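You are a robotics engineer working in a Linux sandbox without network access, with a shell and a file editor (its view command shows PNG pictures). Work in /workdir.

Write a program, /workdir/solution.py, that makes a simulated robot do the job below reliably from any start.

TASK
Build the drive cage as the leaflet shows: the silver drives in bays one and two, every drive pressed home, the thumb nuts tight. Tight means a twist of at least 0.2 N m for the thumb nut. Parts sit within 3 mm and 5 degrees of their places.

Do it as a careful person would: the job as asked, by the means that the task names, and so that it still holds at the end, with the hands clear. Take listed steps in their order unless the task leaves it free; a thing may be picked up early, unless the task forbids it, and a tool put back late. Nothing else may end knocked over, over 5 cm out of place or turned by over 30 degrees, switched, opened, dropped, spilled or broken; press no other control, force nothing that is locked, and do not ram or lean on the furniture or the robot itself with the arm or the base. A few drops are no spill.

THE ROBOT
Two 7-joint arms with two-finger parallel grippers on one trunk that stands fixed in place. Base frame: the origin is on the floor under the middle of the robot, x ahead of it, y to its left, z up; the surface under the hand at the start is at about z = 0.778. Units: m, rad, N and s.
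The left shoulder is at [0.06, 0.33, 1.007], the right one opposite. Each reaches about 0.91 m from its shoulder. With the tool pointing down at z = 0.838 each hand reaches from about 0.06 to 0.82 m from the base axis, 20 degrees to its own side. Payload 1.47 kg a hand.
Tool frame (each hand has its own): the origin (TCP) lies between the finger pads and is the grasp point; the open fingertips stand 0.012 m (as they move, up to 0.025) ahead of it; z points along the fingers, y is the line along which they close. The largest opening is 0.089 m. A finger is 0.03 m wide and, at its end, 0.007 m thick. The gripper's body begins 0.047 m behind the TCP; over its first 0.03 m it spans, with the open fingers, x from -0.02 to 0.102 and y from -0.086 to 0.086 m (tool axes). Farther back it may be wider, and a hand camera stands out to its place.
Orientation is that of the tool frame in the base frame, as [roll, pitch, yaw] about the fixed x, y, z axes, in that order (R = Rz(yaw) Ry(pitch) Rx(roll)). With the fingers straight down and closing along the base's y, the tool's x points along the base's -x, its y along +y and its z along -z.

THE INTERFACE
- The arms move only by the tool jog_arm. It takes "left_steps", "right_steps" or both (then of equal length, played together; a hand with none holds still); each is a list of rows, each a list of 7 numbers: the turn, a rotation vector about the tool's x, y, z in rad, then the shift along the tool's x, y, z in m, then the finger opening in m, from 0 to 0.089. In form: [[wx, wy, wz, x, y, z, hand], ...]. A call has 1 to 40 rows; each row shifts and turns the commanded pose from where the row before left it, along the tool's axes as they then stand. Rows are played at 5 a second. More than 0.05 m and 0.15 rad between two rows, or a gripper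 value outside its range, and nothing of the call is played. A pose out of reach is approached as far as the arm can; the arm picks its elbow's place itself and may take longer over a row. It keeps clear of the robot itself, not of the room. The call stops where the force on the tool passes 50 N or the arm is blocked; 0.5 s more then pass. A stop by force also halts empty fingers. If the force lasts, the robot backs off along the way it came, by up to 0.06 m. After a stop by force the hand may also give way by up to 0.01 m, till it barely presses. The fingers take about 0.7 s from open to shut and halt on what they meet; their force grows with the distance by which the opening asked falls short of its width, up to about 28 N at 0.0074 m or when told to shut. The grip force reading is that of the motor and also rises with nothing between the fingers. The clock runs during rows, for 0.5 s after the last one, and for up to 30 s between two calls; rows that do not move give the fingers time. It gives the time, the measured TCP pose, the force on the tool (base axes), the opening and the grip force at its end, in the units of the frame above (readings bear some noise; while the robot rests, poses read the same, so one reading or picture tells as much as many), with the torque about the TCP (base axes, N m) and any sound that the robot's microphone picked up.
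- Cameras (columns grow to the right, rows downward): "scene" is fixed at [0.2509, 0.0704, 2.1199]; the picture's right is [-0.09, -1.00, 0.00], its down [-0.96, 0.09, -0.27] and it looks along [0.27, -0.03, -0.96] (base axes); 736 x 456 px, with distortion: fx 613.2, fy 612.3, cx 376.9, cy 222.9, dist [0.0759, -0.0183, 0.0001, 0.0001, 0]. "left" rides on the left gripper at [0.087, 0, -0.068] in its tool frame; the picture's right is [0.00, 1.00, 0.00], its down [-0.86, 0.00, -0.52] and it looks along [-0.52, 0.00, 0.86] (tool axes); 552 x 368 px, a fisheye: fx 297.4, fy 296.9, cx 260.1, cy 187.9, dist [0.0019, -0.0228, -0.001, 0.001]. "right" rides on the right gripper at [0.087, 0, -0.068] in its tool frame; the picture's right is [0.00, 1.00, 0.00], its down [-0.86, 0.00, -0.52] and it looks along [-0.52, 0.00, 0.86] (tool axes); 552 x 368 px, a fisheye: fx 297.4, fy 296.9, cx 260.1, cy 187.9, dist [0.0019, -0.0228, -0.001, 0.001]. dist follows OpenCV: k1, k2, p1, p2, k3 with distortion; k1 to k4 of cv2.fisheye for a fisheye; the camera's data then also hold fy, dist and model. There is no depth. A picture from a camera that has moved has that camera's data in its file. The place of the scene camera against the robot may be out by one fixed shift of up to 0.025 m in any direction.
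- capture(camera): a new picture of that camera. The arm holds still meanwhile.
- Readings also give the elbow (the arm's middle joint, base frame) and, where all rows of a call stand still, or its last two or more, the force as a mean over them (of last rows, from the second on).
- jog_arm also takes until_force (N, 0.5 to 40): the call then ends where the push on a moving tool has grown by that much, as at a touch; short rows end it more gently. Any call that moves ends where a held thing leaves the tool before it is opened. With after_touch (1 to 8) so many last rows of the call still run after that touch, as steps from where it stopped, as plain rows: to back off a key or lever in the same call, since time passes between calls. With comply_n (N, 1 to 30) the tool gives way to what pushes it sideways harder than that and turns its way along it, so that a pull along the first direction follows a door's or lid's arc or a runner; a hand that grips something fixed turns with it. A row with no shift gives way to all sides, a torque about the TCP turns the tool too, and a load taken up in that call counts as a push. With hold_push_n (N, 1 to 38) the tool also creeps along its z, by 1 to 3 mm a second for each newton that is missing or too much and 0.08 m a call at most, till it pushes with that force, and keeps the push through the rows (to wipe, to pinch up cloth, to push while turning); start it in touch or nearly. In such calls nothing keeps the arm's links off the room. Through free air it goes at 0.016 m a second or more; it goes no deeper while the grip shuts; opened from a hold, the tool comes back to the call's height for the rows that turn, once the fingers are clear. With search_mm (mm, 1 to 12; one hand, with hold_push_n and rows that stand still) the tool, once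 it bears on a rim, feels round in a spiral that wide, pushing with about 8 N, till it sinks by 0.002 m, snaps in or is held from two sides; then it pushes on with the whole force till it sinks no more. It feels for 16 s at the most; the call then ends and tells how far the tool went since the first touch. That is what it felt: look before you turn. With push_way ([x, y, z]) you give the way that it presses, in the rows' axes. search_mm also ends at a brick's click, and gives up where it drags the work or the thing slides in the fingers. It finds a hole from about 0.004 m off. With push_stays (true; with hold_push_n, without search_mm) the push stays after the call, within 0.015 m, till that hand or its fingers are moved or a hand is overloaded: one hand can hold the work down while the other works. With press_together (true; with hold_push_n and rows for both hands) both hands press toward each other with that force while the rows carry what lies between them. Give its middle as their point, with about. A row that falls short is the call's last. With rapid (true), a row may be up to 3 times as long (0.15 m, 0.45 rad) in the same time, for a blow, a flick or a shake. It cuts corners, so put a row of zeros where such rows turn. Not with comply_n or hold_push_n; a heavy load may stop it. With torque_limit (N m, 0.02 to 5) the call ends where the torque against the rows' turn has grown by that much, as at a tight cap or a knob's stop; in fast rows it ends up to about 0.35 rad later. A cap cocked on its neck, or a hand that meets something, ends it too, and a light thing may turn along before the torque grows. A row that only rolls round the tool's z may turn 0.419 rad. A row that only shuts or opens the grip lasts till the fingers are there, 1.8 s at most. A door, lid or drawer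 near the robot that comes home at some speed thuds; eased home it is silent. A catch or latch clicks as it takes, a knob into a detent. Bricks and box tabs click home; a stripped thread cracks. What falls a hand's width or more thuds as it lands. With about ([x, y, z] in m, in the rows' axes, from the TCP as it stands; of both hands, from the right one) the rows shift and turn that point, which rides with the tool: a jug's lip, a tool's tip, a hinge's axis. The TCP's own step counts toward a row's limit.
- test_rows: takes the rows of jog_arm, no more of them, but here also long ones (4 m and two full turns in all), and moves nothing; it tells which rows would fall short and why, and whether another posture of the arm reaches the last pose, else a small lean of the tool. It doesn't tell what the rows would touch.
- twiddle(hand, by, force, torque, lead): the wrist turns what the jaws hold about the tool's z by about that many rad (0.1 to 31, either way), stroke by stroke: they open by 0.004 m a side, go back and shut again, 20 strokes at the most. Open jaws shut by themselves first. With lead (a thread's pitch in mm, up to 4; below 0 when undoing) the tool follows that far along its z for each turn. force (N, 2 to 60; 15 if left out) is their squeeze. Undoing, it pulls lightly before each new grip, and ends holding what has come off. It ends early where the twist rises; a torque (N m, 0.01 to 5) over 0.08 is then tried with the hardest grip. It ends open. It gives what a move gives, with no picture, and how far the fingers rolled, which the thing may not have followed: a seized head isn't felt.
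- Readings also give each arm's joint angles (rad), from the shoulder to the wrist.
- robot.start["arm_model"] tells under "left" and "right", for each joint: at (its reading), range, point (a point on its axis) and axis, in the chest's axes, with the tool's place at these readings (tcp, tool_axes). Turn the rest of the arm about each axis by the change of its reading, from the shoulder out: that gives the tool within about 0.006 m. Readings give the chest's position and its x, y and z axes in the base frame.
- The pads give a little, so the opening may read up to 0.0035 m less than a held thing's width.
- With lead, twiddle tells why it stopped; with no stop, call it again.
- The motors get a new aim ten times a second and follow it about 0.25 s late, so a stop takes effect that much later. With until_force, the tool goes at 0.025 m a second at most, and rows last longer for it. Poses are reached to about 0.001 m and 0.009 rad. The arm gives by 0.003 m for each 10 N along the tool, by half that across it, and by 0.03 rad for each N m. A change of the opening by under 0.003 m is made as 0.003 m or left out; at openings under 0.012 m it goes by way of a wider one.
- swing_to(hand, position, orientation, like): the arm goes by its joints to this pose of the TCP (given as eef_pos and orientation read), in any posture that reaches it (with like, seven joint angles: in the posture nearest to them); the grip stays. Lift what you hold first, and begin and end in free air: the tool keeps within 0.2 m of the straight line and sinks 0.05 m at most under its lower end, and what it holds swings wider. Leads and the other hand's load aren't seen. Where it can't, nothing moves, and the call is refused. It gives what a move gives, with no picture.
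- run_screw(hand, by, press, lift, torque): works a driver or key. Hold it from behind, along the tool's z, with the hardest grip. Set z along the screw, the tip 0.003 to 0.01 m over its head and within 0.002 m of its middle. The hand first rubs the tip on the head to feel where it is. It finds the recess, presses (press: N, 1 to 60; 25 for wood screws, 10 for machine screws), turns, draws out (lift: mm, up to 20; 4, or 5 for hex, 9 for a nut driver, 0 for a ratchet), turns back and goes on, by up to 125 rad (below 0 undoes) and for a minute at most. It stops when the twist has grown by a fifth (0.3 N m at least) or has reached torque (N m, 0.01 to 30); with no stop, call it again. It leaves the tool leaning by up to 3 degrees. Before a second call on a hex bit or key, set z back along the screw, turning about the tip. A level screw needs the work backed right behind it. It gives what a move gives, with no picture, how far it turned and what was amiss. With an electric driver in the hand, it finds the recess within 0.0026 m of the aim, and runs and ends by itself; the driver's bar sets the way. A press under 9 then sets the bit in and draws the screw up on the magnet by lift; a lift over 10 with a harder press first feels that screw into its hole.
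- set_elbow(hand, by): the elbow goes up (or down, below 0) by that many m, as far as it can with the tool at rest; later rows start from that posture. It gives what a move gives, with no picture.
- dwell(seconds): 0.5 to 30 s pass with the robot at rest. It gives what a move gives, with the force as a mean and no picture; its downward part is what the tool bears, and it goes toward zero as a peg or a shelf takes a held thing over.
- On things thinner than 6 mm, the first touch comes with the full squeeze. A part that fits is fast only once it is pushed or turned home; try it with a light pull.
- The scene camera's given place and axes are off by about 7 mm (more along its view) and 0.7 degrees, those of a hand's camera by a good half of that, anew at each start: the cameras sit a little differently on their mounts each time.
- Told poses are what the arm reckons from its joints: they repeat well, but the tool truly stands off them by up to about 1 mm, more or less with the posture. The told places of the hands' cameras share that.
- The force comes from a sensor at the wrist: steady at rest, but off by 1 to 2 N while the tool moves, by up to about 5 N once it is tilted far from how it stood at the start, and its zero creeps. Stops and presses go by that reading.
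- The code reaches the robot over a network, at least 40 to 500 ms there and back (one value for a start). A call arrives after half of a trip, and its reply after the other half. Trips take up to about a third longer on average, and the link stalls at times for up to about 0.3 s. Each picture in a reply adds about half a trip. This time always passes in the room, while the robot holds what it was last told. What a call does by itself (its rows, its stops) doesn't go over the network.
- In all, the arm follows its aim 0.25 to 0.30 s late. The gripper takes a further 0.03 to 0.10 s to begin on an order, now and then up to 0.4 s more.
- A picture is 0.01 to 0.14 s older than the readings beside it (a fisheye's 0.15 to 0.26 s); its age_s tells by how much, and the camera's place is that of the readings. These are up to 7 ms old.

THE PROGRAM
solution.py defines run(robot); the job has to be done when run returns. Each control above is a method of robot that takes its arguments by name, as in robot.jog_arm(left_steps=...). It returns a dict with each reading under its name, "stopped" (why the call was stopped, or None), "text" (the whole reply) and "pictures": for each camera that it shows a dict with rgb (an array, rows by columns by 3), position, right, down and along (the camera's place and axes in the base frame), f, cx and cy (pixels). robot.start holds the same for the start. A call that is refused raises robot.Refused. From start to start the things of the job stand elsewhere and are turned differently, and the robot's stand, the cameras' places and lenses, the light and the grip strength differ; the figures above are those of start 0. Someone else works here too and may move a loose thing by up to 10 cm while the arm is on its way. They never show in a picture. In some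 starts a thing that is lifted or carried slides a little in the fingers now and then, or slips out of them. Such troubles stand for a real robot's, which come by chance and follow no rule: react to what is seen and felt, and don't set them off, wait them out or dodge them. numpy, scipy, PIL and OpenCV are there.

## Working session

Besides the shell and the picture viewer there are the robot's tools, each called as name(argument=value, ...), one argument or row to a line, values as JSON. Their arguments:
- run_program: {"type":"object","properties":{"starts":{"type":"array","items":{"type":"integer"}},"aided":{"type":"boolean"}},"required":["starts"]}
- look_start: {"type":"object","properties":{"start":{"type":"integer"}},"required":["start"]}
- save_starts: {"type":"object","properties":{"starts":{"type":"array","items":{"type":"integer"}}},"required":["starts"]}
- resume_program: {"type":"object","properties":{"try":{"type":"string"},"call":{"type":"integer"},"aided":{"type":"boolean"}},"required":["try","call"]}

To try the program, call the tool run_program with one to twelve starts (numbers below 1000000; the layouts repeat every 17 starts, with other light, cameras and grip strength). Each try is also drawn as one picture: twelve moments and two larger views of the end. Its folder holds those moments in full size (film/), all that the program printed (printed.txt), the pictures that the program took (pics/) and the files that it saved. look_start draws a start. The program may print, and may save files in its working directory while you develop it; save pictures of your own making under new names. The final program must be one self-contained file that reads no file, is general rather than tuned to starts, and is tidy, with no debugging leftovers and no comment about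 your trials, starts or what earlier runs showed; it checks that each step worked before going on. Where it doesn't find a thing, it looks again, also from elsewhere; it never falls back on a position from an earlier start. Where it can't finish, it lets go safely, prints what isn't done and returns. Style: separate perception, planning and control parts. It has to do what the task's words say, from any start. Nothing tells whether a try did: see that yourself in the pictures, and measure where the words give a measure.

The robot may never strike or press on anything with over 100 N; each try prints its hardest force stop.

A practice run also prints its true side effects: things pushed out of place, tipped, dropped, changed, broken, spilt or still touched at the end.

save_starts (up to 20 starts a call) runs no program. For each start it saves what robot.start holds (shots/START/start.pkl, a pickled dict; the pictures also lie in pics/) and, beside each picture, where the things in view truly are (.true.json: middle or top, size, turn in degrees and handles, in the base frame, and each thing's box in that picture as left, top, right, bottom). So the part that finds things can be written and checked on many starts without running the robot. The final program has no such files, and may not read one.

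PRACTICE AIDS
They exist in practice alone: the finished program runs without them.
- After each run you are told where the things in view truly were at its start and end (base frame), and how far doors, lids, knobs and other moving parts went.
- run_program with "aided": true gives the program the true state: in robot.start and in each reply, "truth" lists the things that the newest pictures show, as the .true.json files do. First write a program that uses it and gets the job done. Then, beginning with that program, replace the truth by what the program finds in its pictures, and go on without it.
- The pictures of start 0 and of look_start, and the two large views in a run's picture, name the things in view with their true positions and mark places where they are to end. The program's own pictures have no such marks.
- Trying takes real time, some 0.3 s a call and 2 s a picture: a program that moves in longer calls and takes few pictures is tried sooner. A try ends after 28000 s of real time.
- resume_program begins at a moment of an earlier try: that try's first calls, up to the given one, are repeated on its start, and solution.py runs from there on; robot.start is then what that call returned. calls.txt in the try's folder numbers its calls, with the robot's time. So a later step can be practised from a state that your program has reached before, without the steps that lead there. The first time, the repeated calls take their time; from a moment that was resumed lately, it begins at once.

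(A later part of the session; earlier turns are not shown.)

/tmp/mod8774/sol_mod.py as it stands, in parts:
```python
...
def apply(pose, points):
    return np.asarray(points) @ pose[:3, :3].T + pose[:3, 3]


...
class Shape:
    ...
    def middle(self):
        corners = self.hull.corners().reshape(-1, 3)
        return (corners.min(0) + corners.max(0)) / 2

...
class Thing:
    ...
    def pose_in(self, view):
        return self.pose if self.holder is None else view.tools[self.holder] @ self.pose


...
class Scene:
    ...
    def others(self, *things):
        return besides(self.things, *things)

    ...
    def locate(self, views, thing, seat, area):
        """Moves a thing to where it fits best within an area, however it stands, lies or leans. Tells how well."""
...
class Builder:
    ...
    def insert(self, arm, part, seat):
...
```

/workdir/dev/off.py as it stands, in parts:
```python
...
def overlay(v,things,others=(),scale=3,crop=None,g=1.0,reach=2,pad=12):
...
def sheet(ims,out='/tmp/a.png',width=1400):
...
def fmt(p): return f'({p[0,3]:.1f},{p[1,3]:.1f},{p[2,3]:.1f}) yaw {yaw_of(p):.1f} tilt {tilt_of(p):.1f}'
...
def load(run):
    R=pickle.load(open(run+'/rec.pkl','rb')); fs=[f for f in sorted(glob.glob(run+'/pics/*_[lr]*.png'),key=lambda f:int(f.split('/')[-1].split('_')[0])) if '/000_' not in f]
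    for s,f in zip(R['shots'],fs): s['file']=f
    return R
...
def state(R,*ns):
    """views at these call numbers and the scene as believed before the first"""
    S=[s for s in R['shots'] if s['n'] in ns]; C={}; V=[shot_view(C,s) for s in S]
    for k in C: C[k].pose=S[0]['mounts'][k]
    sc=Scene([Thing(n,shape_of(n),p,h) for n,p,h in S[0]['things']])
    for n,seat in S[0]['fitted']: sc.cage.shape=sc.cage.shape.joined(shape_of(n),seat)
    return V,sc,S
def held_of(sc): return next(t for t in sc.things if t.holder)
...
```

```bash
cd /workdir; for f in dev/build.py dev/rec.py dev/drop.py dev/ed.py dev/off.py dev/h.py dev/loc.py dev/ev.sh dev/ev2.sh dev/dry2.py; do echo "=== $f"; cat $f; done
```

```text
=== dev/build.py
import glob,sys,re
def source(debug=False):
    s=''.join(open(f).read() for f in sorted(glob.glob('/workdir/src/*.py')))
    return re.sub(r'(?m)^( *)#D (.*\n)', r'\1\2' if debug else '', s)
if __name__=='__main__':
    s=source(len(sys.argv)>1)
    for extra in sys.argv[1:]: s+='\n\n'+open(extra).read()
    open('/workdir/solution.py','w').write(s); compile(s,'solution.py','exec'); print(len(s.splitlines()),'lines')
=== dev/rec.py
import pickle as _pickle, time as _time, os as _os
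np.set_printoptions(precision=1,suppress=True,linewidth=200)
LOG=open('log.txt','w'); REC={'shots':[]}; NCALL=[0]; NOW=[0]; T0=_time.time(); BUILDER=[]
def log(*a): print(f'[{NCALL[0]} {NOW[0]:.0f}s]',*[np.array2string(x,precision=2) if isinstance(x,np.ndarray) and np.abs(x).max()<1 and len(x)==2 else x for x in a],file=LOG,flush=True)
def fmt(p): return f'({p[0,3]:.1f},{p[1,3]:.1f},{p[2,3]:.1f}) yaw {yaw_of(p):.1f} tilt {tilt_of(p):.1f}'
_call=Rig.call
def call(self,name,**a):
    NCALL[0]+=1
    r=_call(self,name,**a); NOW[0]=r.get('t',NOW[0]); self.reply=r
    for l in r['text'].splitlines():
        if 'heard' in l: log('    ',l[:80])
    if r.get('stopped') and 'as much as was asked' not in r['stopped']: log('     STOP',r['stopped'][:110])
    if name=='capture':
        B=BUILDER[-1] if BUILDER else None
        REC['shots'].append(dict(n=NCALL[0],side=a['camera'],tools={k:m.pose for k,m in self.arms.items()},widths={k:m.width for k,m in self.arms.items()},joints={k:m.joints for k,m in self.arms.items()},mounts={k:m.camera and m.camera.pose for k,m in self.arms.items()},truth=r.get('truth'),
            things=B and B.scene and [(t.name,t.pose,t.holder) for t in B.scene.things],fitted=B and B.scene and list(getattr(B.scene,'fitted',[]))))
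        _pickle.dump(REC,open('rec.pkl','wb'))
    return r
Rig.call=call
def truth_near(thing):
    key={'floor':'floor','wall':'wall','silver drive':'flash','black drive':'disk','nut':'nut'}.get(thing.name,thing.name)
    m=apply(thing.pose,thing.shape.middle()); T=[(np.array(t['centre'])*1e3-778*Z,t['yaw'],t['tilt']) for s in REC['shots'][-12:] for t in s['truth'] or [] if key in t['name']]
    return 'middle',m,'truth',min(T,key=lambda t:np.linalg.norm(t[0]-m),default=None)
def note_locate(thing,hints,count):
    REC.setdefault('locates',[]).append(dict(index=BUILDER[-1].scene.things.index(thing),hints=hints,ns=[s['n'] for s in REC['shots'][len(REC['shots'])-count:]])); _pickle.dump(REC,open('rec.pkl','wb'))
_init=Builder.__init__
def init(self,robot): _init(self,robot); BUILDER.append(self)
Builder.__init__=init
_run=run
def run(robot):
    log('env',_os.cpu_count(),_os.environ.get('OMP_NUM_THREADS'),_os.environ.get('OPENBLAS_NUM_THREADS'))
    try: _run(robot)
    except Exception:
        import traceback; log(traceback.format_exc()); print('EXC',traceback.format_exc().splitlines()[-1])
    log('real %.0f cpu %.0f'%(_time.time()-T0,_time.process_time()))
=== dev/drop.py
# test of the recovery: lets parts fall on purpose somewhere on their carry
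_rng=np.random.default_rng(int.from_bytes(_os.urandom(4),'little')); DROPPED=set()
CHANCE={'floor':0.3,'backplane':0.2,'wall':0.3,'divider':0.08,'silver drive':0.25,'black drive':0.25,'cover':0.3,'nut':0.5}
_play=Arm.play
def play(self,poses,opening=None,rest=0,**o):
    poses=list(poses)
    if self.held is not None and len(poses)>12 and not o and id(self.held) not in DROPPED:
        DROPPED.add(id(self.held))
        if _rng.random()<CHANCE[self.held.name]:
            k=int(_rng.integers(1,len(poses)-2)); log('TEST DROP',self.held.name,k,len(poses),fmt(poses[k]@self.held.pose))
            if k>36: _play(self,poses[:k-30]); poses=poses[k-30:]; k=30
            ps=[self.target,*poses[:k+3]]; ch=[difference(a,b) for a,b in zip(ps,ps[1:])]
            rows=[[*c[3:].tolist(),*(c[:3]/1000).tolist(),0.0 if i<k else (self.width+7)/1000] for i,c in enumerate(ch)]
            self.rig.call('jog_arm',**{self.side+'_steps':rows}); self.target=self.pose; self.opening=min(self.width,89)
            raise Lost(self.part_with(),'was let fall as a test')
    return _play(self,poses,opening,rest,**o)
Arm.play=play
=== dev/ed.py
def sub(f,a,b,n=1):
    f=[x for x in __import__('glob').glob('/workdir/src/*.py') if x.split('/')[-1].startswith(str(f))][0]
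    s=open(f).read(); assert s.count(a)>=1,(f,a); open(f,'w').write(s.replace(a,b) if n==0 else s.replace(a,b,n))
def swap(f,start,end,new):
    """replaces from the start text up to (not including) the end text"""
    f=[x for x in __import__('glob').glob('/workdir/src/*.py') if x.split('/')[-1].startswith(str(f))][0]
    s=open(f).read(); i=s.index(start); j=len(s) if end is None else s.index(end,i+1); open(f,'w').write(s[:i]+new+s[j:])
=== dev/off.py
"""offline helpers: from off import * gives the program's names too"""
import os; os.environ["OPENBLAS_NUM_THREADS"]="1"; os.environ["OMP_NUM_THREADS"]="1"
import sys,json,glob,time,pickle; sys.path.insert(0,'/workdir/dev')
import build
_d=f'/tmp/mod{os.getpid()}'; os.makedirs(_d,exist_ok=True); open(_d+'/sol_mod.py','w').write(build.source(True)+'\nlog=print\nfmt=lambda p:f"({p[0,3]:.1f},{p[1,3]:.1f},{p[2,3]:.1f}) yaw {yaw_of(p):.1f} tilt {tilt_of(p):.1f}"'); sys.path.insert(0,_d)
from sol_mod import *
np.set_printoptions(precision=2,suppress=True,linewidth=200)
def pic(f):
    p=json.load(open(f[:-4]+'.json')); p['rgb']=cv2.imread(f)[:,:,::-1].copy(); return p
def start_of(n): return pickle.load(open(f'/workdir/shots/{n%17}/start.pkl','rb'))
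def rtool(r,side): return make_pose(Rotation.from_euler('xyz',r[side+'_orientation']).as_matrix(),np.array(r[side+'_eef_pos'])*1000-778*Z)
def cams(n,run=None):
    s=start_of(n); return {k:Camera(k,pic(f'{run}/pics/000_{k}.png') if run else s['pictures'][k],rtool(s,k)) for k in ('left','right')}
def view(C,f,w=None):
    k='left' if 'left' in f.split('/')[-1] else 'right'; v=View(C[k],pic(f),{},Boxes()); v.file=f; v.w=w
    if w is not None and 'hand_boxes' in globals(): v.hands=hand_boxes(w).moved(v.pose)
    return v
def overlay(v,things,others=(),scale=3,crop=None,g=1.0,reach=2,pad=12):
    im=cv2.resize(np.clip(v.image**g*255,0,255).astype(np.uint8)[:,:,::-1],None,fx=scale,fy=scale,interpolation=cv2.INTER_CUBIC).copy(); allp=[]
    for _,t,seen in sightings([v],things,others):
        P,off,st,_=measure(v,t,seen,reach); T=t.shape.outline(t.pose_in(v),v.eye[:3,3])[1][seen]
        a=v.project(P); d=unit(v.project(P+0.1*T)-a); allp.append(a)
        for ai,di,o,s in zip(a,d,off,st):
            q=s*np.exp(-(o/1.2)**2); c=(0,255,0) if q>0.5 else (0,255,255) if q>0.2 else (0,0,255)
            p0,p1=(((ai+k*di+0.5)*scale-0.5)*16 for k in (-0.9,0.9)); cv2.line(im,tuple(p0.astype(int)),tuple(p1.astype(int)),c,1,cv2.LINE_AA,4)
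    if crop is None and allp:
        a=np.concatenate(allp); crop=[*np.maximum(a.min(0)-pad,0),*(a.max(0)+pad)]
    if crop is not None and crop!='all':
        x0,y0,x1,y1=(int(c*scale) for c in crop); im=im[y0:y1,x0:x1]
    return im
def sheet(ims,out='/tmp/a.png',width=1400):
    rows=[[]]
    for i in ims:
        i=cv2.copyMakeBorder(i[:,:width-3],0,3,0,3,0)
        if sum(j.shape[1] for j in rows[-1])+i.shape[1]>width: rows.append([])
        rows[-1].append(i)
    R=[]
    for r in rows:
        H=max(i.shape[0] for i in r); R.append(np.hstack([cv2.copyMakeBorder(i,0,H-i.shape[0],0,0,0) for i in r]))
    W=max(r.shape[1] for r in R); cv2.imwrite(out,np.vstack([cv2.copyMakeBorder(r,0,0,0,W-r.shape[1],0) for r in R]))
def fmt(p): return f'({p[0,3]:.1f},{p[1,3]:.1f},{p[2,3]:.1f}) yaw {yaw_of(p):.1f} tilt {tilt_of(p):.1f}'
def truths(n): return json.load(open(f'/workdir/shots/{n%17}/pics/000_scene.true.json'))['things']
def ortho(v,pose,ax,val,ur,vr,s=5,g=1,grid=10):
    u=np.arange(ur[0]*s,ur[1]*s+1)/s; w=np.arange(vr[1]*s,vr[0]*s-1,-1)/s
    U,V=np.meshgrid(u,w); W=np.full_like(U,val)
    vs=v if isinstance(v,list) else [v]
    P=apply(pose,np.stack({'z':(U,V,W),'y':(U,W,V),'x':(W,U,V)}[ax],-1))
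    im=np.mean([cv2.remap(x.image[:,:,::-1].copy(),x.project(P).astype(np.float32),None,cv2.INTER_CUBIC) for x in vs],0)
    im=np.clip(im,0,1)**g; lo,hi=np.percentile(im,[0.5,99.5]); im=np.clip((im-lo)/(hi-lo)*255,0,255).astype(np.uint8).copy()
    for a in range(int(np.ceil(ur[0]/grid))*grid,int(ur[1])+1,grid):
        cv2.putText(im,str(a),(int((a-ur[0])*s)-8,10),0,0.35,(0,255,255),1)
        for b in range(int(np.ceil(vr[0]/grid))*grid,int(vr[1])+1,grid):
            cv2.drawMarker(im,(int((a-ur[0])*s),int((vr[1]-b)*s)),(0,0,255),cv2.MARKER_CROSS,5,1)
    for b in range(int(np.ceil(vr[0]/grid))*grid,int(vr[1])+1,grid): cv2.putText(im,str(b),(0,int((vr[1]-b)*s)+4),0,0.35,(0,255,255),1)
    return im
TOLD=make_pose(Rotation.from_matrix(np.array([[0,1,0],[-0.856,0,-0.517],[-0.517,0,0.856]]).T).as_matrix(),(86.8,0,-67.6))@nudge([-0.43,0.1,0.11,0.00022,0.00174,0.00015])
def cams(n,run=None):
    s=start_of(n); return {k:Camera(k,p,picture_pose(p)@inverse(TOLD)) for k in ('left','right') for p in [pic(f'{run}/pics/000_{k}.png') if run else s['pictures'][k]]}
def mount_err(c): return difference(c.told_mount,c.pose)*[1,1,1,1e3,1e3,1e3]
def audit(pairs,others=(),reach=3,fold=None,minn=25):
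    """pairs: (views, thing). per straight edge (folded by symmetry): the shift in mm that fits best"""
    G={}
    for views,th in pairs:
        S=th.shape.samples
        for v,_,seen in sightings(views,[th],[o for o in others if o is not th]):
            P,off,st,g=measure(v,th,seen,reach); g=g@th.pose_in(v)[:3,:3]
            for s,o,w,gi in zip(S[seen],off,st,g):
                a=np.abs(s[3:6]).argmax()
                if abs(s[3+a])<0.999: continue
                p=s[:3].copy(); gi=gi.copy(); p[a]=0
                for k in (fold or ()):
                    if p[k]<0: p[k]*=-1; gi[k]*=-1
                if s[12]: G.setdefault(('post',abs(s[12])),[]).append((o,w,np.array([np.linalg.norm(gi)*-np.sign(s[12])*np.sign(gi@np.cross(s[:3]-apply(inverse(th.pose_in(v)),v.eye[:3,3]),s[3:6])*(1 if not fold else 0) or 1),0,0]))); continue
                G.setdefault(('xyz'[a],*np.round(p,1)),[]).append((o,w,gi))
    for k,L in sorted(G.items(),key=str):
        if len(L)<minn or k[0]=='post': continue
        o,w,g=(np.array(x) for x in zip(*L)); x=np.zeros(3)
        for sc in (2,1,0.7,0.7):
            ww=w/(1+((o-g@x)/sc)**2); H=g.T*ww@g+np.eye(3)*3; x=np.linalg.solve(H,g.T@(ww*o))
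        print('  ',k[0],np.array(k[1:]),'n',len(L),'str %.2f in %.2f'%(w.mean(),(w*np.exp(-((o-g@x)/1.2)**2)).mean()),'shift',np.round(x,1)+0,'sd',np.round(np.sqrt(np.diag(np.linalg.inv(H)))*(np.array(list('xyz'))!=k[0]),1))
def load2():
    D=pickle.load(open('/workdir/dev/fit2.pkl','rb')); C=cams(2); V={}
    for k in C: C[k].pose=D['C'][k]
    for k,(f,p) in D['V'].items(): V[k]=view(C,f,89); V[k].pose=p
    sh=dict(floor=floor_shape,bp=backplane_shape,w=wall_shape,cover=cover_shape,div=divider_shape,dr=drive_shape,rw=lambda:rack_shape(166,88,24),rdiv=lambda:rack_shape(212,94,24),rdr=lambda:rack_shape(226,92,29))
    return C,V,{n:Thing(n,sh[n.rstrip('0123456789')](),p) for n,p in D['T'].items()}
def survey_views(run,n,w=None):
    C=cams(n,run); fs=[f for f in sorted(glob.glob(run+'/pics/*_[lr]*.png')) if '/000_' not in f]
    return C,[view(C,f,w) for f in fs]
def load(run):
    R=pickle.load(open(run+'/rec.pkl','rb')); fs=[f for f in sorted(glob.glob(run+'/pics/*_[lr]*.png'),key=lambda f:int(f.split('/')[-1].split('_')[0])) if '/000_' not in f]
    for s,f in zip(R['shots'],fs): s['file']=f
    return R
def shot_view(C,s):
    k=s['side']; p=pic(s['file'])
    if k not in C: C[k]=Camera(k,p,s['tools'][k]); C[k].told_mount=C[k].pose
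    v=View(C[k],p,s['tools'],sum((hand_boxes(s['widths'][j]).moved(s['tools'][j]) for j in s['tools']),Boxes())); v.file=s['file']; v.n=s['n']; return v
def true_pose(t): return shift(t['centre'][0]*1e3,t['centre'][1]*1e3,(t['centre'][2]-t['size'][2]/2)*1e3-778)@turn(Z,t['yaw'])
def saved_things(run):
    P,T,C=pickle.load(open(run+'/fit.pkl','rb'))
    return [Thing(n,shape_of(n),p) for n,p in T]+[Thing('stand',stand_shape(),at_height(p,0)) for n,p in T if n=='backplane']
def shape_of(n): return stand_shape() if n=='stand' else rack_shape(*RACKS[n][0]) if n in RACKS else leaflet_shape() if n=='leaflet' else KINDS[n].shape
def state(R,*ns):
    """views at these call numbers and the scene as believed before the first"""
    S=[s for s in R['shots'] if s['n'] in ns]; C={}; V=[shot_view(C,s) for s in S]
    for k in C: C[k].pose=S[0]['mounts'][k]
    sc=Scene([Thing(n,shape_of(n),p,h) for n,p,h in S[0]['things']])
    for n,seat in S[0]['fitted']: sc.cage.shape=sc.cage.shape.joined(shape_of(n),seat)
    return V,sc,S
def held_of(sc): return next(t for t in sc.things if t.holder)
def truth_of(S,name): return [(np.array(t['centre'])*1e3-778*Z,t['yaw'],t['tilt']) for s in S[:1] for t in s['truth'] or [] if name in t['name']]
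=== dev/h.py
import sys; sys.path.insert(0,'/workdir/dev')
from dry import *
def restore(run,n=None):
    """a dry builder in the state of a shot"""
    R=load(run); s=[x for x in R['shots'] if n is None or x['n']<=n][-1]
    V,sc,S=state(R,s['n']); B=builder(run,sc.things); B.scene=B.planner.scene=sc
    for a in B.arms:
        a.pose=a.target=s['tools'][a.side]; a.joints=s['joints'][a.side]; a.width=a.opening=min(s['widths'][a.side],89); a.held=next((t for t in sc.things if t.holder==a.side),None)
    B.done=len(s['fitted']); B.shot=s
    return B
=== dev/loc.py
"""replays recorded locates: loc.py name|all run-glob"""
import sys; sys.path.insert(0,'/workdir/dev')
from off import *
import sol_mod as M
def one(job):
    run,k=job; R=load(run); c=R['locates'][k]
    V,sc,S=state(R,*c['ns']); th=sc.things[c['index']]; first=[s for s in R['shots'] if s['things']][0]['things']
    if sys.argv[1] not in ('all',th.name) and not (sys.argv[1]=='other' and th.name!='nut'): return
    sc.fitted=S[0]['fitted']
    sc.origins={(th if n==th.name and apart(p,th.pose)[0]<1e-9 else Thing(n,shape_of(n),p)):p for n,p,_ in first}
    m0=apply(th.pose,th.shape.middle()); area=c.get('area') or (TABLE_AREA if V[0].pose[2,3]>230 and abs(abs(V[0].pose[1,3])-320)<60 and len(V)>13 and max(abs(v.pose[1,3]) for v in V[:8])>340 and run[5:8]=='039' and 0 else (m0[:2]-200,m0[:2]+200))
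    L=[]; M.log=lambda *a:L.append(a); t=time.time(); ok=sc.locate(V,th,c['hints'] if not isinstance(c['hints'],list) else None,area)
    key={'silver drive':'flash','black drive':'disk'}.get(th.name,th.name); m=apply(th.pose,th.shape.middle())
    T=[(np.array(t['centre'])*1e3-778*Z,t['yaw'],t['tilt']) for s in S for t in s['truth'] or [] if key in t['name']]; T=min(T,key=lambda t:np.linalg.norm(t[0]-m),default=None)
    return ' '.join(map(str,(run[5:].replace('start',''),c['ns'][-1],th.name,len(V),'%.2f'%ok,'|',*[a[-1] for a in L if a[0] in('  hint','  search')],m0[:2].round(),m.round(),'t%.0f'%tilt_of(th.pose),T and ((T[0]-m).round(),T[2]),'%.0fs'%(time.time()-t))))
jobs=[]
for run in sorted(sum((glob.glob('runs/'+g) for g in sys.argv[2:]),[])):
    if not os.path.exists(run+'/rec.pkl'): continue
    for k,c in enumerate(pickle.load(open(run+'/rec.pkl','rb')).get('locates',[])):
        if not (len(c['ns'])<4 or c['ns'][0]<40 or len(c['ns'])>15 or c['ns'][-1]-c['ns'][0]>90): jobs.append((run,k))
with multiprocessing.Pool(os.cpu_count()) as P:
    for r in P.imap(one,jobs):
        if r: print(r,flush=True)
=== dev/ev.sh
#!/bin/bash
# events of runs: dev/ev.sh 028 [starts]
p=$1; shift
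for r in $( [ $# -gt 0 ] && for s in "$@"; do echo runs/${p}_start$s; done || ls -d runs/${p}_start*); do echo "== $r $(tail -1 $r/log.txt)"
grep -E "TEST DROP|TROUBLE|FOUND|HAND OVER|STOP|  search |  hint |True$|heard: [^s]" $r/log.txt | grep -v "enter .*True$" | sed -E 's/ yaw / y/g; s/ tilt / t/g; s/\.[0-9]\b//g; s/array//g; s/[ ]+/ /g; s/ [0-9]+s\]/]/; s/.(middle|truth).,//g' | uniq -f1 | cut -c1-170; done
=== dev/ev2.sh
#!/bin/bash
# dev/ev2.sh run start from to
awk -v a=$3 -v b=$4 '{n=substr($1,2)+0; if(n>=a&&n<=b) print}' runs/$1_start$2/log.txt | grep -vE "  move |straighten|no way|sync|  way " | sed -E 's/ yaw / y/g; s/ tilt / t/g; s/array//g; s/[ ]+/ /g; s/ [0-9]+s\]/]/; s/.(middle|truth).,//g; s/; the commanded.*//' | cut -c1-150
=== dev/dry2.py
"""dry run of the recovery for parts lying at random"""
import sys; sys.path.insert(0,'/workdir/dev')
from dry import *
rng=np.random.default_rng(int(sys.argv[1])); names=sys.argv[3:] 
for it in range(int(sys.argv[2])):
    S=pickle.load(open('dev/scenes.pkl','rb')); n=rng.choice(list(S)); run=f'runs/xxx_start{n}'; L=[]; M.log=lambda *a:L.append(a); M.print=lambda *a:0
    B=builder(run,[Thing(a,shape_of(a),p) for a,p in S[n]]); sc=B.scene; sc.cage.pose=B.planner.site()
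    k=rng.choice([i for i,(n,_) in enumerate(LEAFLET) if not names or n.split()[-1] in names]); near=lambda n:min(sc.named(n),key=lambda p:apart(p.pose,sc.cage.pose)[0])
    for n,seat in LEAFLET[:k]: sc.absorb(near(n),seat)
    n,seat=LEAFLET[k]; part=near(n); a,b=part.pose[:2,3].copy(),sc.cage.pose[:2,3]
    S=stances(part.shape,(0,90),[0],180)
    if n in('cover','backplane'): S=[s for s in S if s[2,2]<-0.9]
    if n=='cover': S=[s for s in stances(part.shape,(28.5,-28.5),[0],180) if s[2,2]<-0.5 and abs(s[2,1])>0.1]
    if n=='nut': S=[s for s in S if s[2,2]<0.5]
    if n in('wall','divider'): S=[s for s in S if abs(s[2,1 if n=='wall' else 0])>0.9]
    while True:
        p=turn(Z,rng.uniform(0,360))@S[rng.integers(len(S))]; m=apply(p,part.shape.middle())
        p=shift(*(a+(b-a)*rng.uniform()+rng.normal(0,50,2)-m[:2]))@p
        if part.shape.hull.moved(p).gap(hull_of(sc.others(part)))>1: break
    part.pose=p; t=time.time()
    r=''
    for _ in range(3):
        try: B.fit(part,seat); r+='ok'; break
        except Trouble as e: r+=str(e)+'; '; pass
    print(run[9:],n,p[2,:3].round(),apply(p,part.shape.middle()).round(),'gap %.0f'%part.shape.hull.moved(p).gap(hull_of(sc.others(part))),r,'%.0fs'%(time.time()-t),[' '.join(map(str,a[2:])) for a in L if a[0]=='PART'],[a[1:] for a in L if a[0]=='HAND OVER'],flush=True)
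```

```bash
cd /workdir; cat dev/dry.py; dev/ev2.sh 040 2 30 200 | head -50; cat > /tmp/t.py <<'E'
import sys; sys.path.insert(0,'/workdir/dev')
from off import *
R=load('runs/040_start2'); c=R['locates'][0]; V,sc,S=state(R,*c['ns'])
print(c['ns']); 
for t in S[0]['truth']: print(t['name'],np.round(np.array(t['centre'])*1e3-778*Z),t['yaw'],t['tilt'])
ims=[cv2.resize(cv2.imread(v.file),None,fx=0.8,fy=0.8) for v in V[:6]]
sheet(ims)
E
python3 /tmp/t.py
```

```text
"""kinematic dry run of the planning on saved surveys"""
import sys; sys.path.insert(0,'/workdir/dev')
from off import *
import sol_mod as M
M._time=time
class Fake:
    class Refused(Exception): pass
    def __init__(s,n): s.start=start_of(n)
def builder(run,things=None):
    n=int(run.split('start')[1]); B=Builder(Fake(n)); C=cams(n); B.rows=0; B.stray=0; B.low=999; B.fold=0; B.swings=0; B.elbows=0; B.expect=0
    B.scene=B.planner.scene=Scene(things or saved_things(run))
    for a in B.arms:
        a.camera=C[a.side]; a.pose=a.target=a.home; a.joints=a.kinematics.solve(a.home); a.width=a.opening=60
    def play(a,poses,opening=None,rest=0,**o):
        poses=list(poses); B.rows+=len(poses)+rest+2.5
        for p,q in zip([a.target]+poses,poses):
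            d=apart(p,q); assert d[0]<50 and (d[1]<8.5 or d[0]<1e-6),d
        if opening is not None: a.opening=opening; a.width=max(opening,B.expect) if opening<B.expect else opening
        if poses:
            a.pose=a.target=poses[-1]; j=a.joints
            for p in poses:
                for _ in range(3):
                    sl,e=a.kinematics.slopes(j,p); j=j+np.linalg.lstsq(sl.T,e,rcond=1e-4)[0]
                B.stray=max(B.stray,a.kinematics.stray(j)); B.low=min(B.low,a.kinematics.links(j).corners()[...,1].min()-B.scene.named('wall rack')[0].pose[1,3]+425); B.fold=max(B.fold,j[3])
                lo=a.kinematics.links(j).corners()[...,1].min(1)-B.scene.named('wall rack')[0].pose[1,3]+425
                if lo.min()<15: M.log('NEAR WALL',fmt(p),j,lo)
            a.joints=j; assert (j>a.kinematics.limits[:,0]).all() and (j<a.kinematics.limits[:,1]).all(),j
    Arm.play=play; Arm.look=lambda a:type('V',(),dict(tools={m.side:m.pose for m in B.arms}))
    Scene.confirm=Scene.measure_held=lambda *a:True
    def fis(s,v,part,seat): part.pose=s.cage.pose@seat; return 0
    Scene.find_in_guides=fis
    grasp=Builder.grasp
    def tk(part,pick): B.expect=pick.grip.width; grasp(B,part,pick); B.expect=25 if part.name=='nut' else B.expect
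    B.grasp=tk
    def sw(a,p): a.joints=a.kinematics.solve(p); B.swings+=1; B.rows+=7
    def el(a): B.elbows+=1; j=a.kinematics.solve(a.target,a.joints); a.joints=a.joints if j is None else j
    Arm.swing=sw; Arm.raise_elbow=el
    pass; Rig.call=lambda *a,**k:0; Arm.roll=lambda *a,**k:True; Arm.twiddle=lambda *a,**k:True
    def pr(part,seat):
        try: Builder.press(B,part,seat)
        except Lost: pass
    B.press=pr; B.survey=lambda:0
    return B
if __name__=='__main__':
    verbose=len(sys.argv)>2; S=pickle.load(open('dev/scenes.pkl','rb'))
    for n in eval(sys.argv[1]):
        if n not in S: continue
        L=[]; M.log=print if verbose else lambda *a:L.append(a)
        B=builder(f'start{n}',[Thing(a,shape_of(a),p) for a,p in S[n]]); t=time.time()
        try: B.build(); B.retire(); r='ok'
        except Exception as e:
            import traceback; r=str(e)+str([a for a in L if a[0]=='PART'][-1:])+traceback.format_exc().splitlines()[-4]
        print(n,r,'stray %.1f wall %.0f fold %.2f swings %d elbows %d'%(B.stray,B.low,B.fold,B.swings,B.elbows),'%.0f s cpu'%(time.time()-t),'%.0f s robot'%(B.rows/5),[a[3][:14] for a in L if a[0]=='SITE'],''.join(a[2][0] for a in L if a[0]=='PART'),[a[1] for a in L if a[0]=='TROUBLE'][:3],flush=True)
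[45] survey wall rack (631.0,-144.6,-0.0) y89.9 t0.0 0.40
[45] survey divider rack (491.3,294.3,0.0) y89.9 t0.0 0.48
[45] survey drive rack (616.2,295.2,-0.0) y89.9 t0.0 0.48
[45] survey floor (548.3,37.8,0.0) y89.4 t0.0 0.51
[45] survey cover (482.2,-178.8,-0.0) y83.1 t0.0 0.55
[45] survey backplane (662.3,52.1,10.0) y-87.4 t0.0 0.66
[45] survey leaflet (757.2,138.3,0.0) y-98.4 t0.0 0.52
[45] survey nut (431.5,-12.0,-0.0) y-0.3 t0.0 0.73
[45] survey nut (628.7,-280.7,-0.0) y0.6 t0.0 0.72
[45] survey nut (283.7,-233.8,0.0) y-0.2 t0.0 0.71
[45] survey nut (388.4,-18.4,0.0) y-0.9 t0.0 0.70
[45] drives [np.float32(0.79), np.float32(1.3), np.float32(0.62), np.float32(0.55), np.float32(1.77)]
[45] SITE (547.4,38.2,0.0) y-90.3 t0.0 -> (330.0,135.0,0.0) y-90.0 t0.0
[48] confirm floor 0.59 [-0.3 -0.3 -0. -0.1 0. -0.1]
[49] at [0. 0.3 0.6] False
[51] grip floor 4.8999999999999995 [0.2 0.2 0.4]
[53] STOP stopped in row 22 (left hand): the held thing left the tool
[53] TROUBLE the floor slipped out of the left hand
[108] LOCATE floor (388.2,75.9,46.5) y-90.2 t0.2 14
[108] hint floor (547.4,37.7,-0.0) y-90.1 t0.0 0.05
[108] search 45 (428.2,47.9,0.0) y-70.7 t0.0 0.25
[175] LOCATE floor (428.4,47.8,0.0) y-71.0 t0.0 28
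[175] hint floor (428.4,47.8,0.0) y-71.2 t0.0 0.26
[175] search 45 (428.4,47.8,-0.0) y-71.2 t0.0 0.26
[60, 62, 64, 70, 72, 74, 77, 91, 95, 98, 101, 103, 105, 108]
cage floor [428.  50.  72.] -71.0 5
backplane [662.  52.  15.] -87.0 0
grooved wall [ 604. -145.   59.] -90.0 0
grooved wall [ 656. -145.   59.] 90.0 0
divider [490. 385.  44.] -90.0 0
divider [490. 349.  44.] -90.0 0
divider [490. 313.  44.] -90.0 0
divider [490. 277.  44.] -90.0 0
divider [490. 241.  44.] -90.0 0
divider [490. 205.  44.] -90.0 0
cage cover [ 481. -180.   14.] -97.0 0
flash drive [615. 249.  54.] -90.0 0
flash drive [615. 387.  54.] -90.0 0
disk drive [615. 203.  54.] -90.0 0
disk drive [615. 295.  54.] -90.0 0
disk drive [615. 341.  54.] -90.0 0
```

View /tmp/a.png

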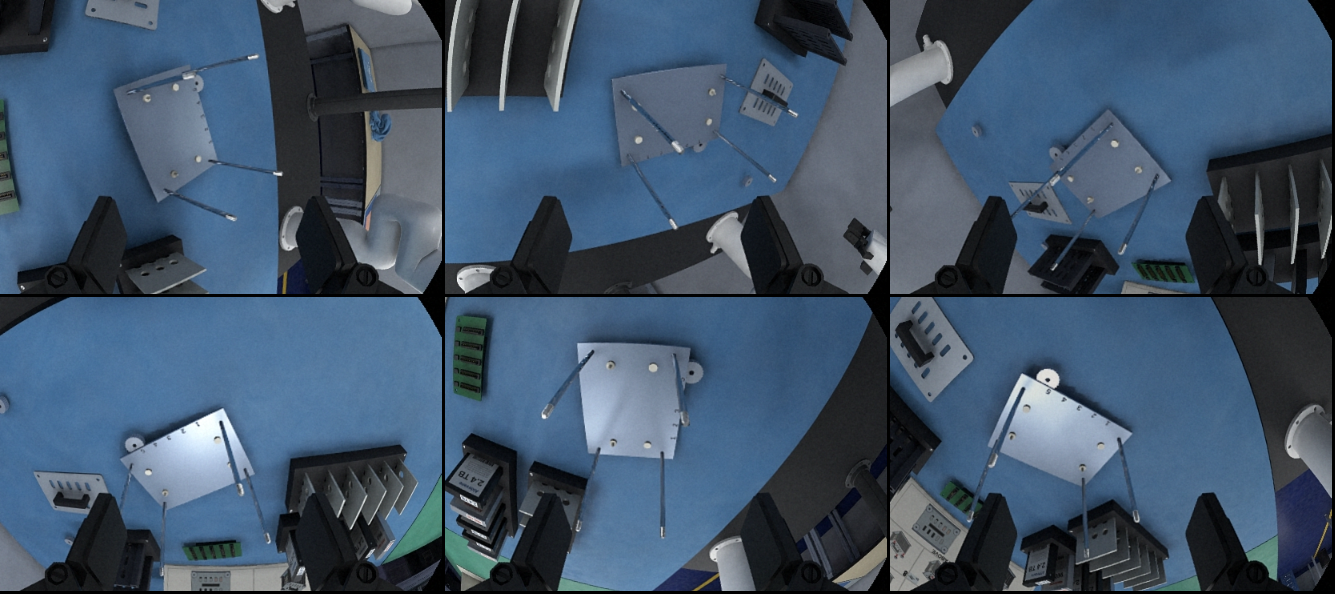

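```bash
cd /workdir; dev/ev2.sh 040 6 445 540 | head -40; cat > /tmp/t.py <<'E'
import sys; sys.path.insert(0,'/workdir/dev')
from off import *
R=load('runs/040_start6'); c=[c for c in R['locates'] if c['ns'][-1]==492][0]; V,sc,S=state(R,*c['ns'])
print(c['ns']); 
th=sc.things[c['index']]
for t in S[0]['truth']: 
    if 'drive' in t['name']: print(t['name'],np.round(np.array(t['centre'])*1e3-778*Z),t['yaw'],t['tilt'])
for t in sc.things: print(t.name,fmt(t.pose))
ims=[cv2.resize(cv2.imread(v.file),None,fx=0.8,fy=0.8) for v in V[:9]]
sheet(ims)
E
python3 /tmp/t.py
```

```text
[445] touch 1.2 [-0.1 -0.5 1.1] []
[446] heard: snap
[446] press -0.2 [-7.7 6.2 29.8] ['heard: snap']
[448] confirm floor 0.58 [-0.3 0.8 0.2 -0. 0. 0. ]
[448] PART black drive left (615.0,294.9,109.0) y0.2 t180.0 14.8 26.8 False
[450] confirm black drive 0.57 [ 0.1 0.2 0.1 0. -0. 0. ]
[451] at [ 0.1 -0.1 -0.1] False
[453] grip black drive 14.9 [-0.5 -0.5 0.4]
[454] STOP stopped in row 9 (left hand): the held thing left the tool
[454] TROUBLE the black drive slipped out of the left hand
[492] LOCATE black drive (615.3,295.2,45.7) y-89.9 t0.1 11
[492] confirm floor 0.61 [ 1. 0.2 -0.3 -0.1 -0.1 -0.3]
[492] hint black drive (413.5,12.3,24.8) y-95.3 t17.2 0.26
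[492] search 216 (710.4,190.6,7.6) y168.1 t90.4 0.17
[492] search 2256 (770.4,217.4,32.5) y-9.4 t87.7 0.38
[492] search 4608 (438.2,276.9,22.4) y-173.9 t93.6 0.45
[492] search 3780 (445.4,242.1,18.2) y-4.1 t78.8 0.27
[492] FOUND black drive (438.4,277.1,20.3) y-161.1 t92.0 ( ([488.4, 277.1, 18.5]),  (([612., 296., 57.]), -90.0, 5))
[492] PART black drive left (456.6,277.4,44.4) y-0.0 t177.9 70.0 82.0 True
[497] confirm black drive 0.45 [ 0.9 0.8 0.5 -0.1 0. 0. ]
[498] at [ 0.3 -0.4 3.2] True
[500] grip black drive 59.5 [-1.2 2.4 5. ]
[502] TROUBLE the black drive was missed by the fingers
[538] LOCATE black drive (438.9,277.9,19.4) y-161.4 t92.0 11
[538] confirm floor 0.62 [-0.1 -1. -0.2 -0.1 0. -0.1]
[538] hint black drive (438.2,276.6,22.4) y168.9 t93.1 0.38
[538] search 216 (482.6,118.3,34.1) y89.3 t89.4 0.24
[538] search 2256 (661.2,194.2,32.8) y177.9 t86.0 0.19
[538] search 4608 (314.8,408.3,127.7) y127.9 t90.2 0.00
[538] search 1260 (544.9,309.4,47.9) y5.5 t100.9 0.17
[461, 463, 466, 469, 471, 473, 475, 480, 482, 488, 492]
flash drive [420.  86.  65.] -91.0 0
flash drive [420.  66.  65.] -91.0 0
disk drive [420.  46.  65.] -91.0 0
disk drive [612. 296.  57.] -90.0 5
disk drive [615. 341.  54.] -90.0 0
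wall rack (629.9,-144.7,-0.0) yaw 90.0 tilt 0.0
divider rack (490.4,294.8,0.0) yaw 89.8 tilt 0.0
black drive (615.3,295.2,45.7) yaw -89.9 tilt 0.1
black drive (615.0,340.8,4.0) yaw -90.2 tilt 0.0
drive rack (615.0,294.8,0.0) yaw 90.0 tilt 0.0
floor (420.4,47.8,0.2) yaw -90.5 tilt 0.0
cover (426.9,-131.9,-0.0) yaw -1.6 tilt 0.0
stand (655.0,60.2,0.0) yaw -89.9 tilt 0.0
leaflet (739.2,149.7,0.0) yaw -96.6 tilt 0.0
nut (310.7,-328.6,-0.0) yaw -0.0 tilt 0.0
nut (429.5,-269.8,0.0) yaw -0.5 tilt 0.0
nut (522.4,-238.5,0.0) yaw -2.3 tilt 0.0
nut (234.3,-88.4,0.0) yaw -0.0 tilt 0.0
```

View /tmp/a.png

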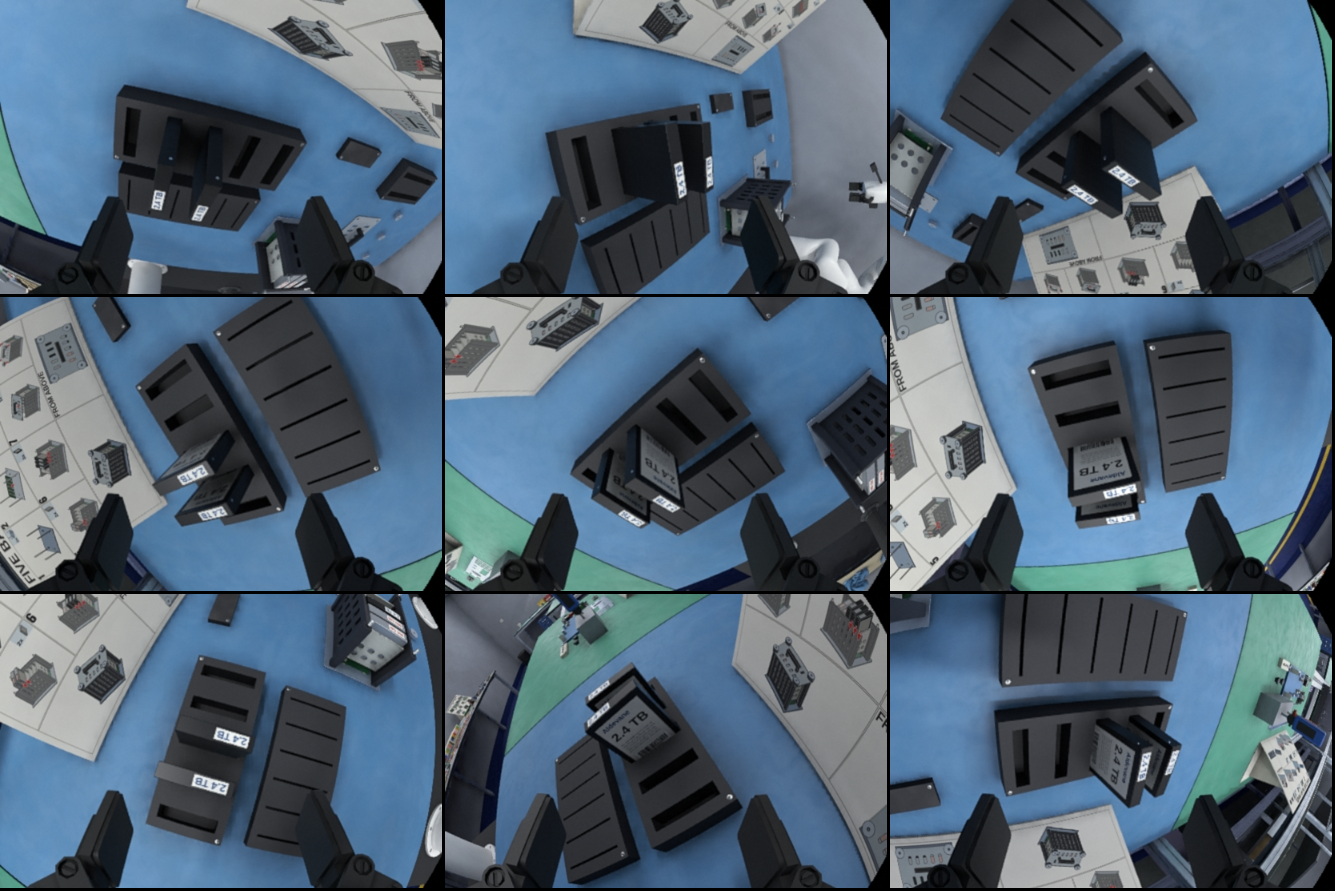

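```bash
cd /workdir; dev/ev2.sh 040 10 885 935 | head -40; cat > /tmp/t.py <<'E'
import sys; sys.path.insert(0,'/workdir/dev')
from off import *
R=load('runs/040_start10'); ns=[s['n'] for s in R['shots'] if 895<s['n']<912]; print(ns)
V,sc,S=state(R,*ns[-2:]) if 0 else state(R,903,904)
th=held_of(sc); print(fmt(th.pose), th.holder, fmt(th.pose_in(V[0])), apply(th.pose_in(V[0]),th.shape.middle()))
for t in S[0]['truth']: 
    if 'drive' in t['name']: print(t['name'],np.round(np.array(t['centre'])*1e3-778*Z),t['yaw'],t['tilt'])
sheet([overlay(v,[th],sc.others(th),scale=2,pad=50) for v in V])
E
python3 /tmp/t.py
```

```text
[885] LOCATE black drive (378.1,12.3,137.2) y-90.8 t0.2 14
[885] confirm floor 0.55 [ 0.8 -0.2 -0.1 0. -0. -0.1]
[885] hint black drive (357.8,3.4,14.1) y-91.8 t4.4 0.28
[885] search 216 (470.0,11.3,34.4) y-90.7 t90.1 0.68
[885] FOUND black drive (470.0,11.2,35.0) y-90.7 t90.0 ( ([520. , 10.6, 35. ]),  (([520., 11., 35.]), -90.0, 90))
[885] PART black drive right (520.0,10.6,48.6) y-0.7 t180.0 14.8 26.8 False
[888] confirm black drive 0.76 [-0.2 0.3 -0.3 -0. -0.1 0. ]
[889] at [ 0.4 0.1 -0.3] False
[891] grip black drive 14.7 [-0.5 1.2 -0.6]
[892] HAND OVER (550.0,-9.6,99.6) y90.0 t135.0 (550.0,38.9,128.9) y90.0 t135.0
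[896] elbow right 1.3 [-0.1 0.5 0.6 1.9 0.6 0.7 -1.4]
[904] confirm black drive 0.20 [ 1.2 -2.1 -0.2 -1.4 -0.4 -1.5]
[904] TROUBLE the black drive is not where it was
[904] HAND OVER (550.0,-9.6,99.6) y90.0 t135.0 (550.0,38.9,128.9) y90.0 t135.0
[909] confirm black drive 0.16 [ 0.3 -2. -0.4 -1.6 0. -0.6]
[909] TROUBLE the black drive is not where it was
[909] HAND OVER (550.0,-9.6,99.6) y90.0 t135.0 (550.0,38.9,128.9) y90.0 t135.0
[914] confirm black drive 0.14 [-0.6 -1.1 -0.2 -0.6 0.5 -0.3]
[914] TROUBLE the black drive is not where it was
[914] HAND OVER (550.0,-9.6,99.6) y90.0 t135.0 (550.0,38.9,128.9) y90.0 t135.0
[919] confirm black drive 0.18 [ 0.4 -3.1 -0.3 -2. 0. -1. ]
[919] TROUBLE the black drive is not where it was
[919] HAND OVER (550.0,-9.6,99.6) y90.0 t135.0 (550.0,38.9,128.9) y90.0 t135.0
[925] confirm black drive 0.20 [ 1.3 -3.1 -0.2 -1.8 -0.5 -1.5]
[925] TROUBLE the black drive is not where it was
[925] HAND OVER (550.0,-9.6,99.6) y90.0 t135.0 (550.0,38.9,128.9) y90.0 t135.0
[930] confirm black drive 0.19 [ 0.8 -2.5 -0.4 -1.5 -0.2 -1.2]
[930] TROUBLE the black drive is not where it was
[930] HAND OVER (550.0,-9.6,99.6) y90.0 t135.0 (550.0,38.9,128.9) y90.0 t135.0
[935] confirm black drive 0.21 [ 0.3 -2.1 -0.4 -1.1 0.1 -1.3]
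[935] TROUBLE the black drive is not where it was
[935] GAVE UP Traceback (most recent call last):
[903, 904, 908, 909]
(-50.0,0.0,13.6) yaw 90.0 tilt 90.0 right (549.8,-35.7,54.4) yaw -0.2 tilt 45.0 [550.09  -0.36  89.75]
flash drive [361.  71.  65.] -91.0 0
flash drive [361.  51.  65.] -91.0 0
disk drive [360.  31.  65.] -91.0 0
disk drive [549.  18.  43.] -2.0 82
disk drive [665. 291.  54.] -90.0 0
```

View /tmp/a.png

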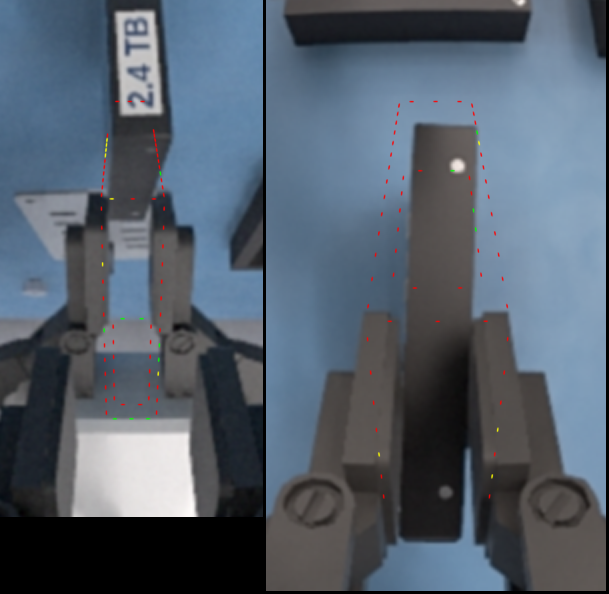

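```bash
cd /workdir; dev/ev2.sh 040 10 85 200 | head -48; cat > /tmp/t.py <<'E'
import sys; sys.path.insert(0,'/workdir/dev')
from off import *
R=load('runs/040_start10'); c=[c for c in R['locates'] if c['ns'][-1]==139][0]; V,sc,S=state(R,*c['ns'])
th=sc.things[c['index']]
m0=apply(th.pose,th.shape.middle())
print(sc.locate(V,th,c['hints'],(m0[:2]-200,m0[:2]+200)), fmt(th.pose))
sheet([overlay(v,[th],sc.others(th),scale=2,pad=20) for v in V[:9]])
E
python3 /tmp/t.py
```

```text
[139] LOCATE backplane (358.5,31.1,165.4) y-91.1 t0.2 14
[139] confirm floor 0.68 [-0.4 0.9 0.7 0.1 -0. 0.2]
[139] hint backplane (358.0,28.0,9.0) y89.5 t18.6 0.52
[139] FOUND backplane (357.8,28.0,9.1) y89.5 t18.0 ( ([356.3, 28. , 13.8]),  (([374., 28., 20.]), -90.0, 18))
[141] confirm floor 0.70 [-1. -0.4 -0.5 -0. -0. 0. ]
[141] PART backplane left (356.5,28.1,39.1) y179.6 t162.0 3.2 15.2 False
[145] confirm backplane 0.49 [-0.2 0.1 0. -0. -0. 0.2]
[146] at [ 0.2 -0.2 0.6] False
[148] grip backplane 3.2 [-0.9 0.4 1.8]
[153] confirm floor 0.66 [ 0.7 -0.2 0. -0. -0.2 0.1]
[153] held [0.28 0.73] [ 0.1 0.1 -1.4 -0.4 -0. 0.1] [ 0.9 -0.4 -0.3 0. -0.1 -0. ] [ 0.4 0.5 -0.1 -0. 0. 0. ]
[153] line up [-0.8 -0. 15.6 -0.4 0.6 -0.2]
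[156] confirm floor 0.64 [-0.1 0.4 0.2 0. -0.1 0.2]
[156] held [0.32 0.73] [ -0. -13.9 0.6 -6.2 0. -0.1] [ 0.1 0.3 0. 0. -0.1 0. ] [ 0.6 0.4 -0.4 -0. 0.1 0. ]
[156] line up [10.5 -0.3 -0.1 -0. 6.3 -0.3]
[159] confirm floor 0.67 [-0.4 0.1 0.2 -0. -0. 0.1]
[159] held [0.51 0.72] [ 0. -3.8 -0.9 6.4 -0. -0.2] [-0.3 0. 0. -0. 0.1 -0. ] [ 0.5 0.4 -0.3 0. 0. 0. ]
[159] line up [ 7.7 0.2 1.3 0.2 -6.4 0.1]
[162] confirm floor 0.66 [ 0.2 0.1 0.2 0. -0.1 0.1]
[162] held [0.49 0.74] [-0. -0.1 -0.1 0.1 -0. 0. ] [ 0.3 0. -0. -0. 0.1 -0. ] [ 0.9 0.5 -0.5 0. 0. -0. ]
[162] line up [ 0.3 0.5 -0.1 0.3 -0.1 0. ]
[164] lower backplane 16.2 12.0 [-0.1 0.4 0.1] True
[165] search 16.4
[166] lower backplane 17.9 20.0 [-0.2 0.6 -0.2] False
[168] confirm floor 0.68 [-0.1 0.2 0.5 0. -0.1 0.1]
[168] held [0.52 0.76] [-0.1 -0. 0.1 -0.1 -0. -0. ] [-0. 0.1 0.5 0. -0. 0.1] [ 0.6 0.4 -0.9 0. 0. -0. ]
[168] line up [-0.4 3.5 -2.5 -0.1 0.1 0.1]
[171] confirm floor 0.65 [-0.1 0.1 -0.1 -0. -0. 0. ]
[171] held [0.51 0.73] [-0. -0. -0. -0.2 0. 0. ] [ 0. 0. -0.3 -0.1 0.1 -0.1] [ 0.9 0.4 -0.7 0. 0. -0. ]
[171] line up [-0.3 0.5 -1.7 0.1 0.3 1. ]
[174] confirm floor 0.65 [-0.2 -0.1 0.2 -0. -0.1 0.1]
[174] held [0.52 0.74] [-0. 0.1 0.1 0. -0. 0. ] [-0.1 -0.3 -0.1 -0. -0. -0.1] [ 0.8 0.7 -0.7 0. 0. 0. ]
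[174] line up [-0.1 0.6 0.5 -0.1 -0.3 0. ]
[176] lower backplane 16.3 12.0 [-0.3 0.9 0. ] True
[177] search 16.1
[178] lower backplane 17.4 20.0 [-0.2 0.6 -0.4] False
[180] confirm floor 0.68 [-0. 0.7 0.7 0.1 -0.1 0.1]
[180] held [0.51 0.75] [ 0. 0. 0.1 0.1 -0. -0.1] [0.1 0.8 0.7 0.1 0. 0.1] [ 0.8 0.2 -1.1 0. 0. 0. ]
[180] line up [ 0.4 4.1 -3.2 -0.1 -0.2 -0.2]
[183] confirm floor 0.68 [-0.2 -0.4 -0.2 -0. -0.1 0.1]
[183] held [0.52 0.75] [ 0. -0.1 -0.1 -0. -0. 0. ] [-0.1 -0.6 -0.5 -0. 0. -0. ] [ 0.8 0.6 -0.6 0. 0. -0. ]
[183] line up [-0.9 0.2 -2.2 -0. 0.1 1.1]
[186] confirm floor 0.66 [-0.1 0.2 0.2 0. -0.1 0.1]
[186] held [0.51 0.74] [ 0. 0.1 0. 0.1 -0. -0. ] [ 0. 0.2 -0.1 -0. -0. 0. ] [ 0.9 0.3 -0.6 0. 0. -0. ]
[186] line up [ 0.5 0.1 0.1 -0.1 -0.1 0.1]
[188] lower backplane 16.3 12.0 [-0.3 0.7 0.1] True
[189] search 16.0
[190] lower backplane 17.7 20.0 [-0.1 0.4 -0.5] False
  confirm floor 0.68 [-0.44  0.88  0.73  0.06 -0.01  0.19]
  hint backplane (358.0,28.0,9.0) yaw 89.5 tilt 18.6 0.52
   way backplane (357.8,28.0,9.1) yaw 89.5 tilt 18.0 339.6
   way backplane (356.0,28.3,12.1) yaw -90.7 tilt 166.1 31.0
   way backplane (357.6,28.0,8.8) yaw -90.5 tilt 16.6 181.0
0.5152408919747385 (357.8,28.0,9.1) yaw 89.5 tilt 18.0
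```

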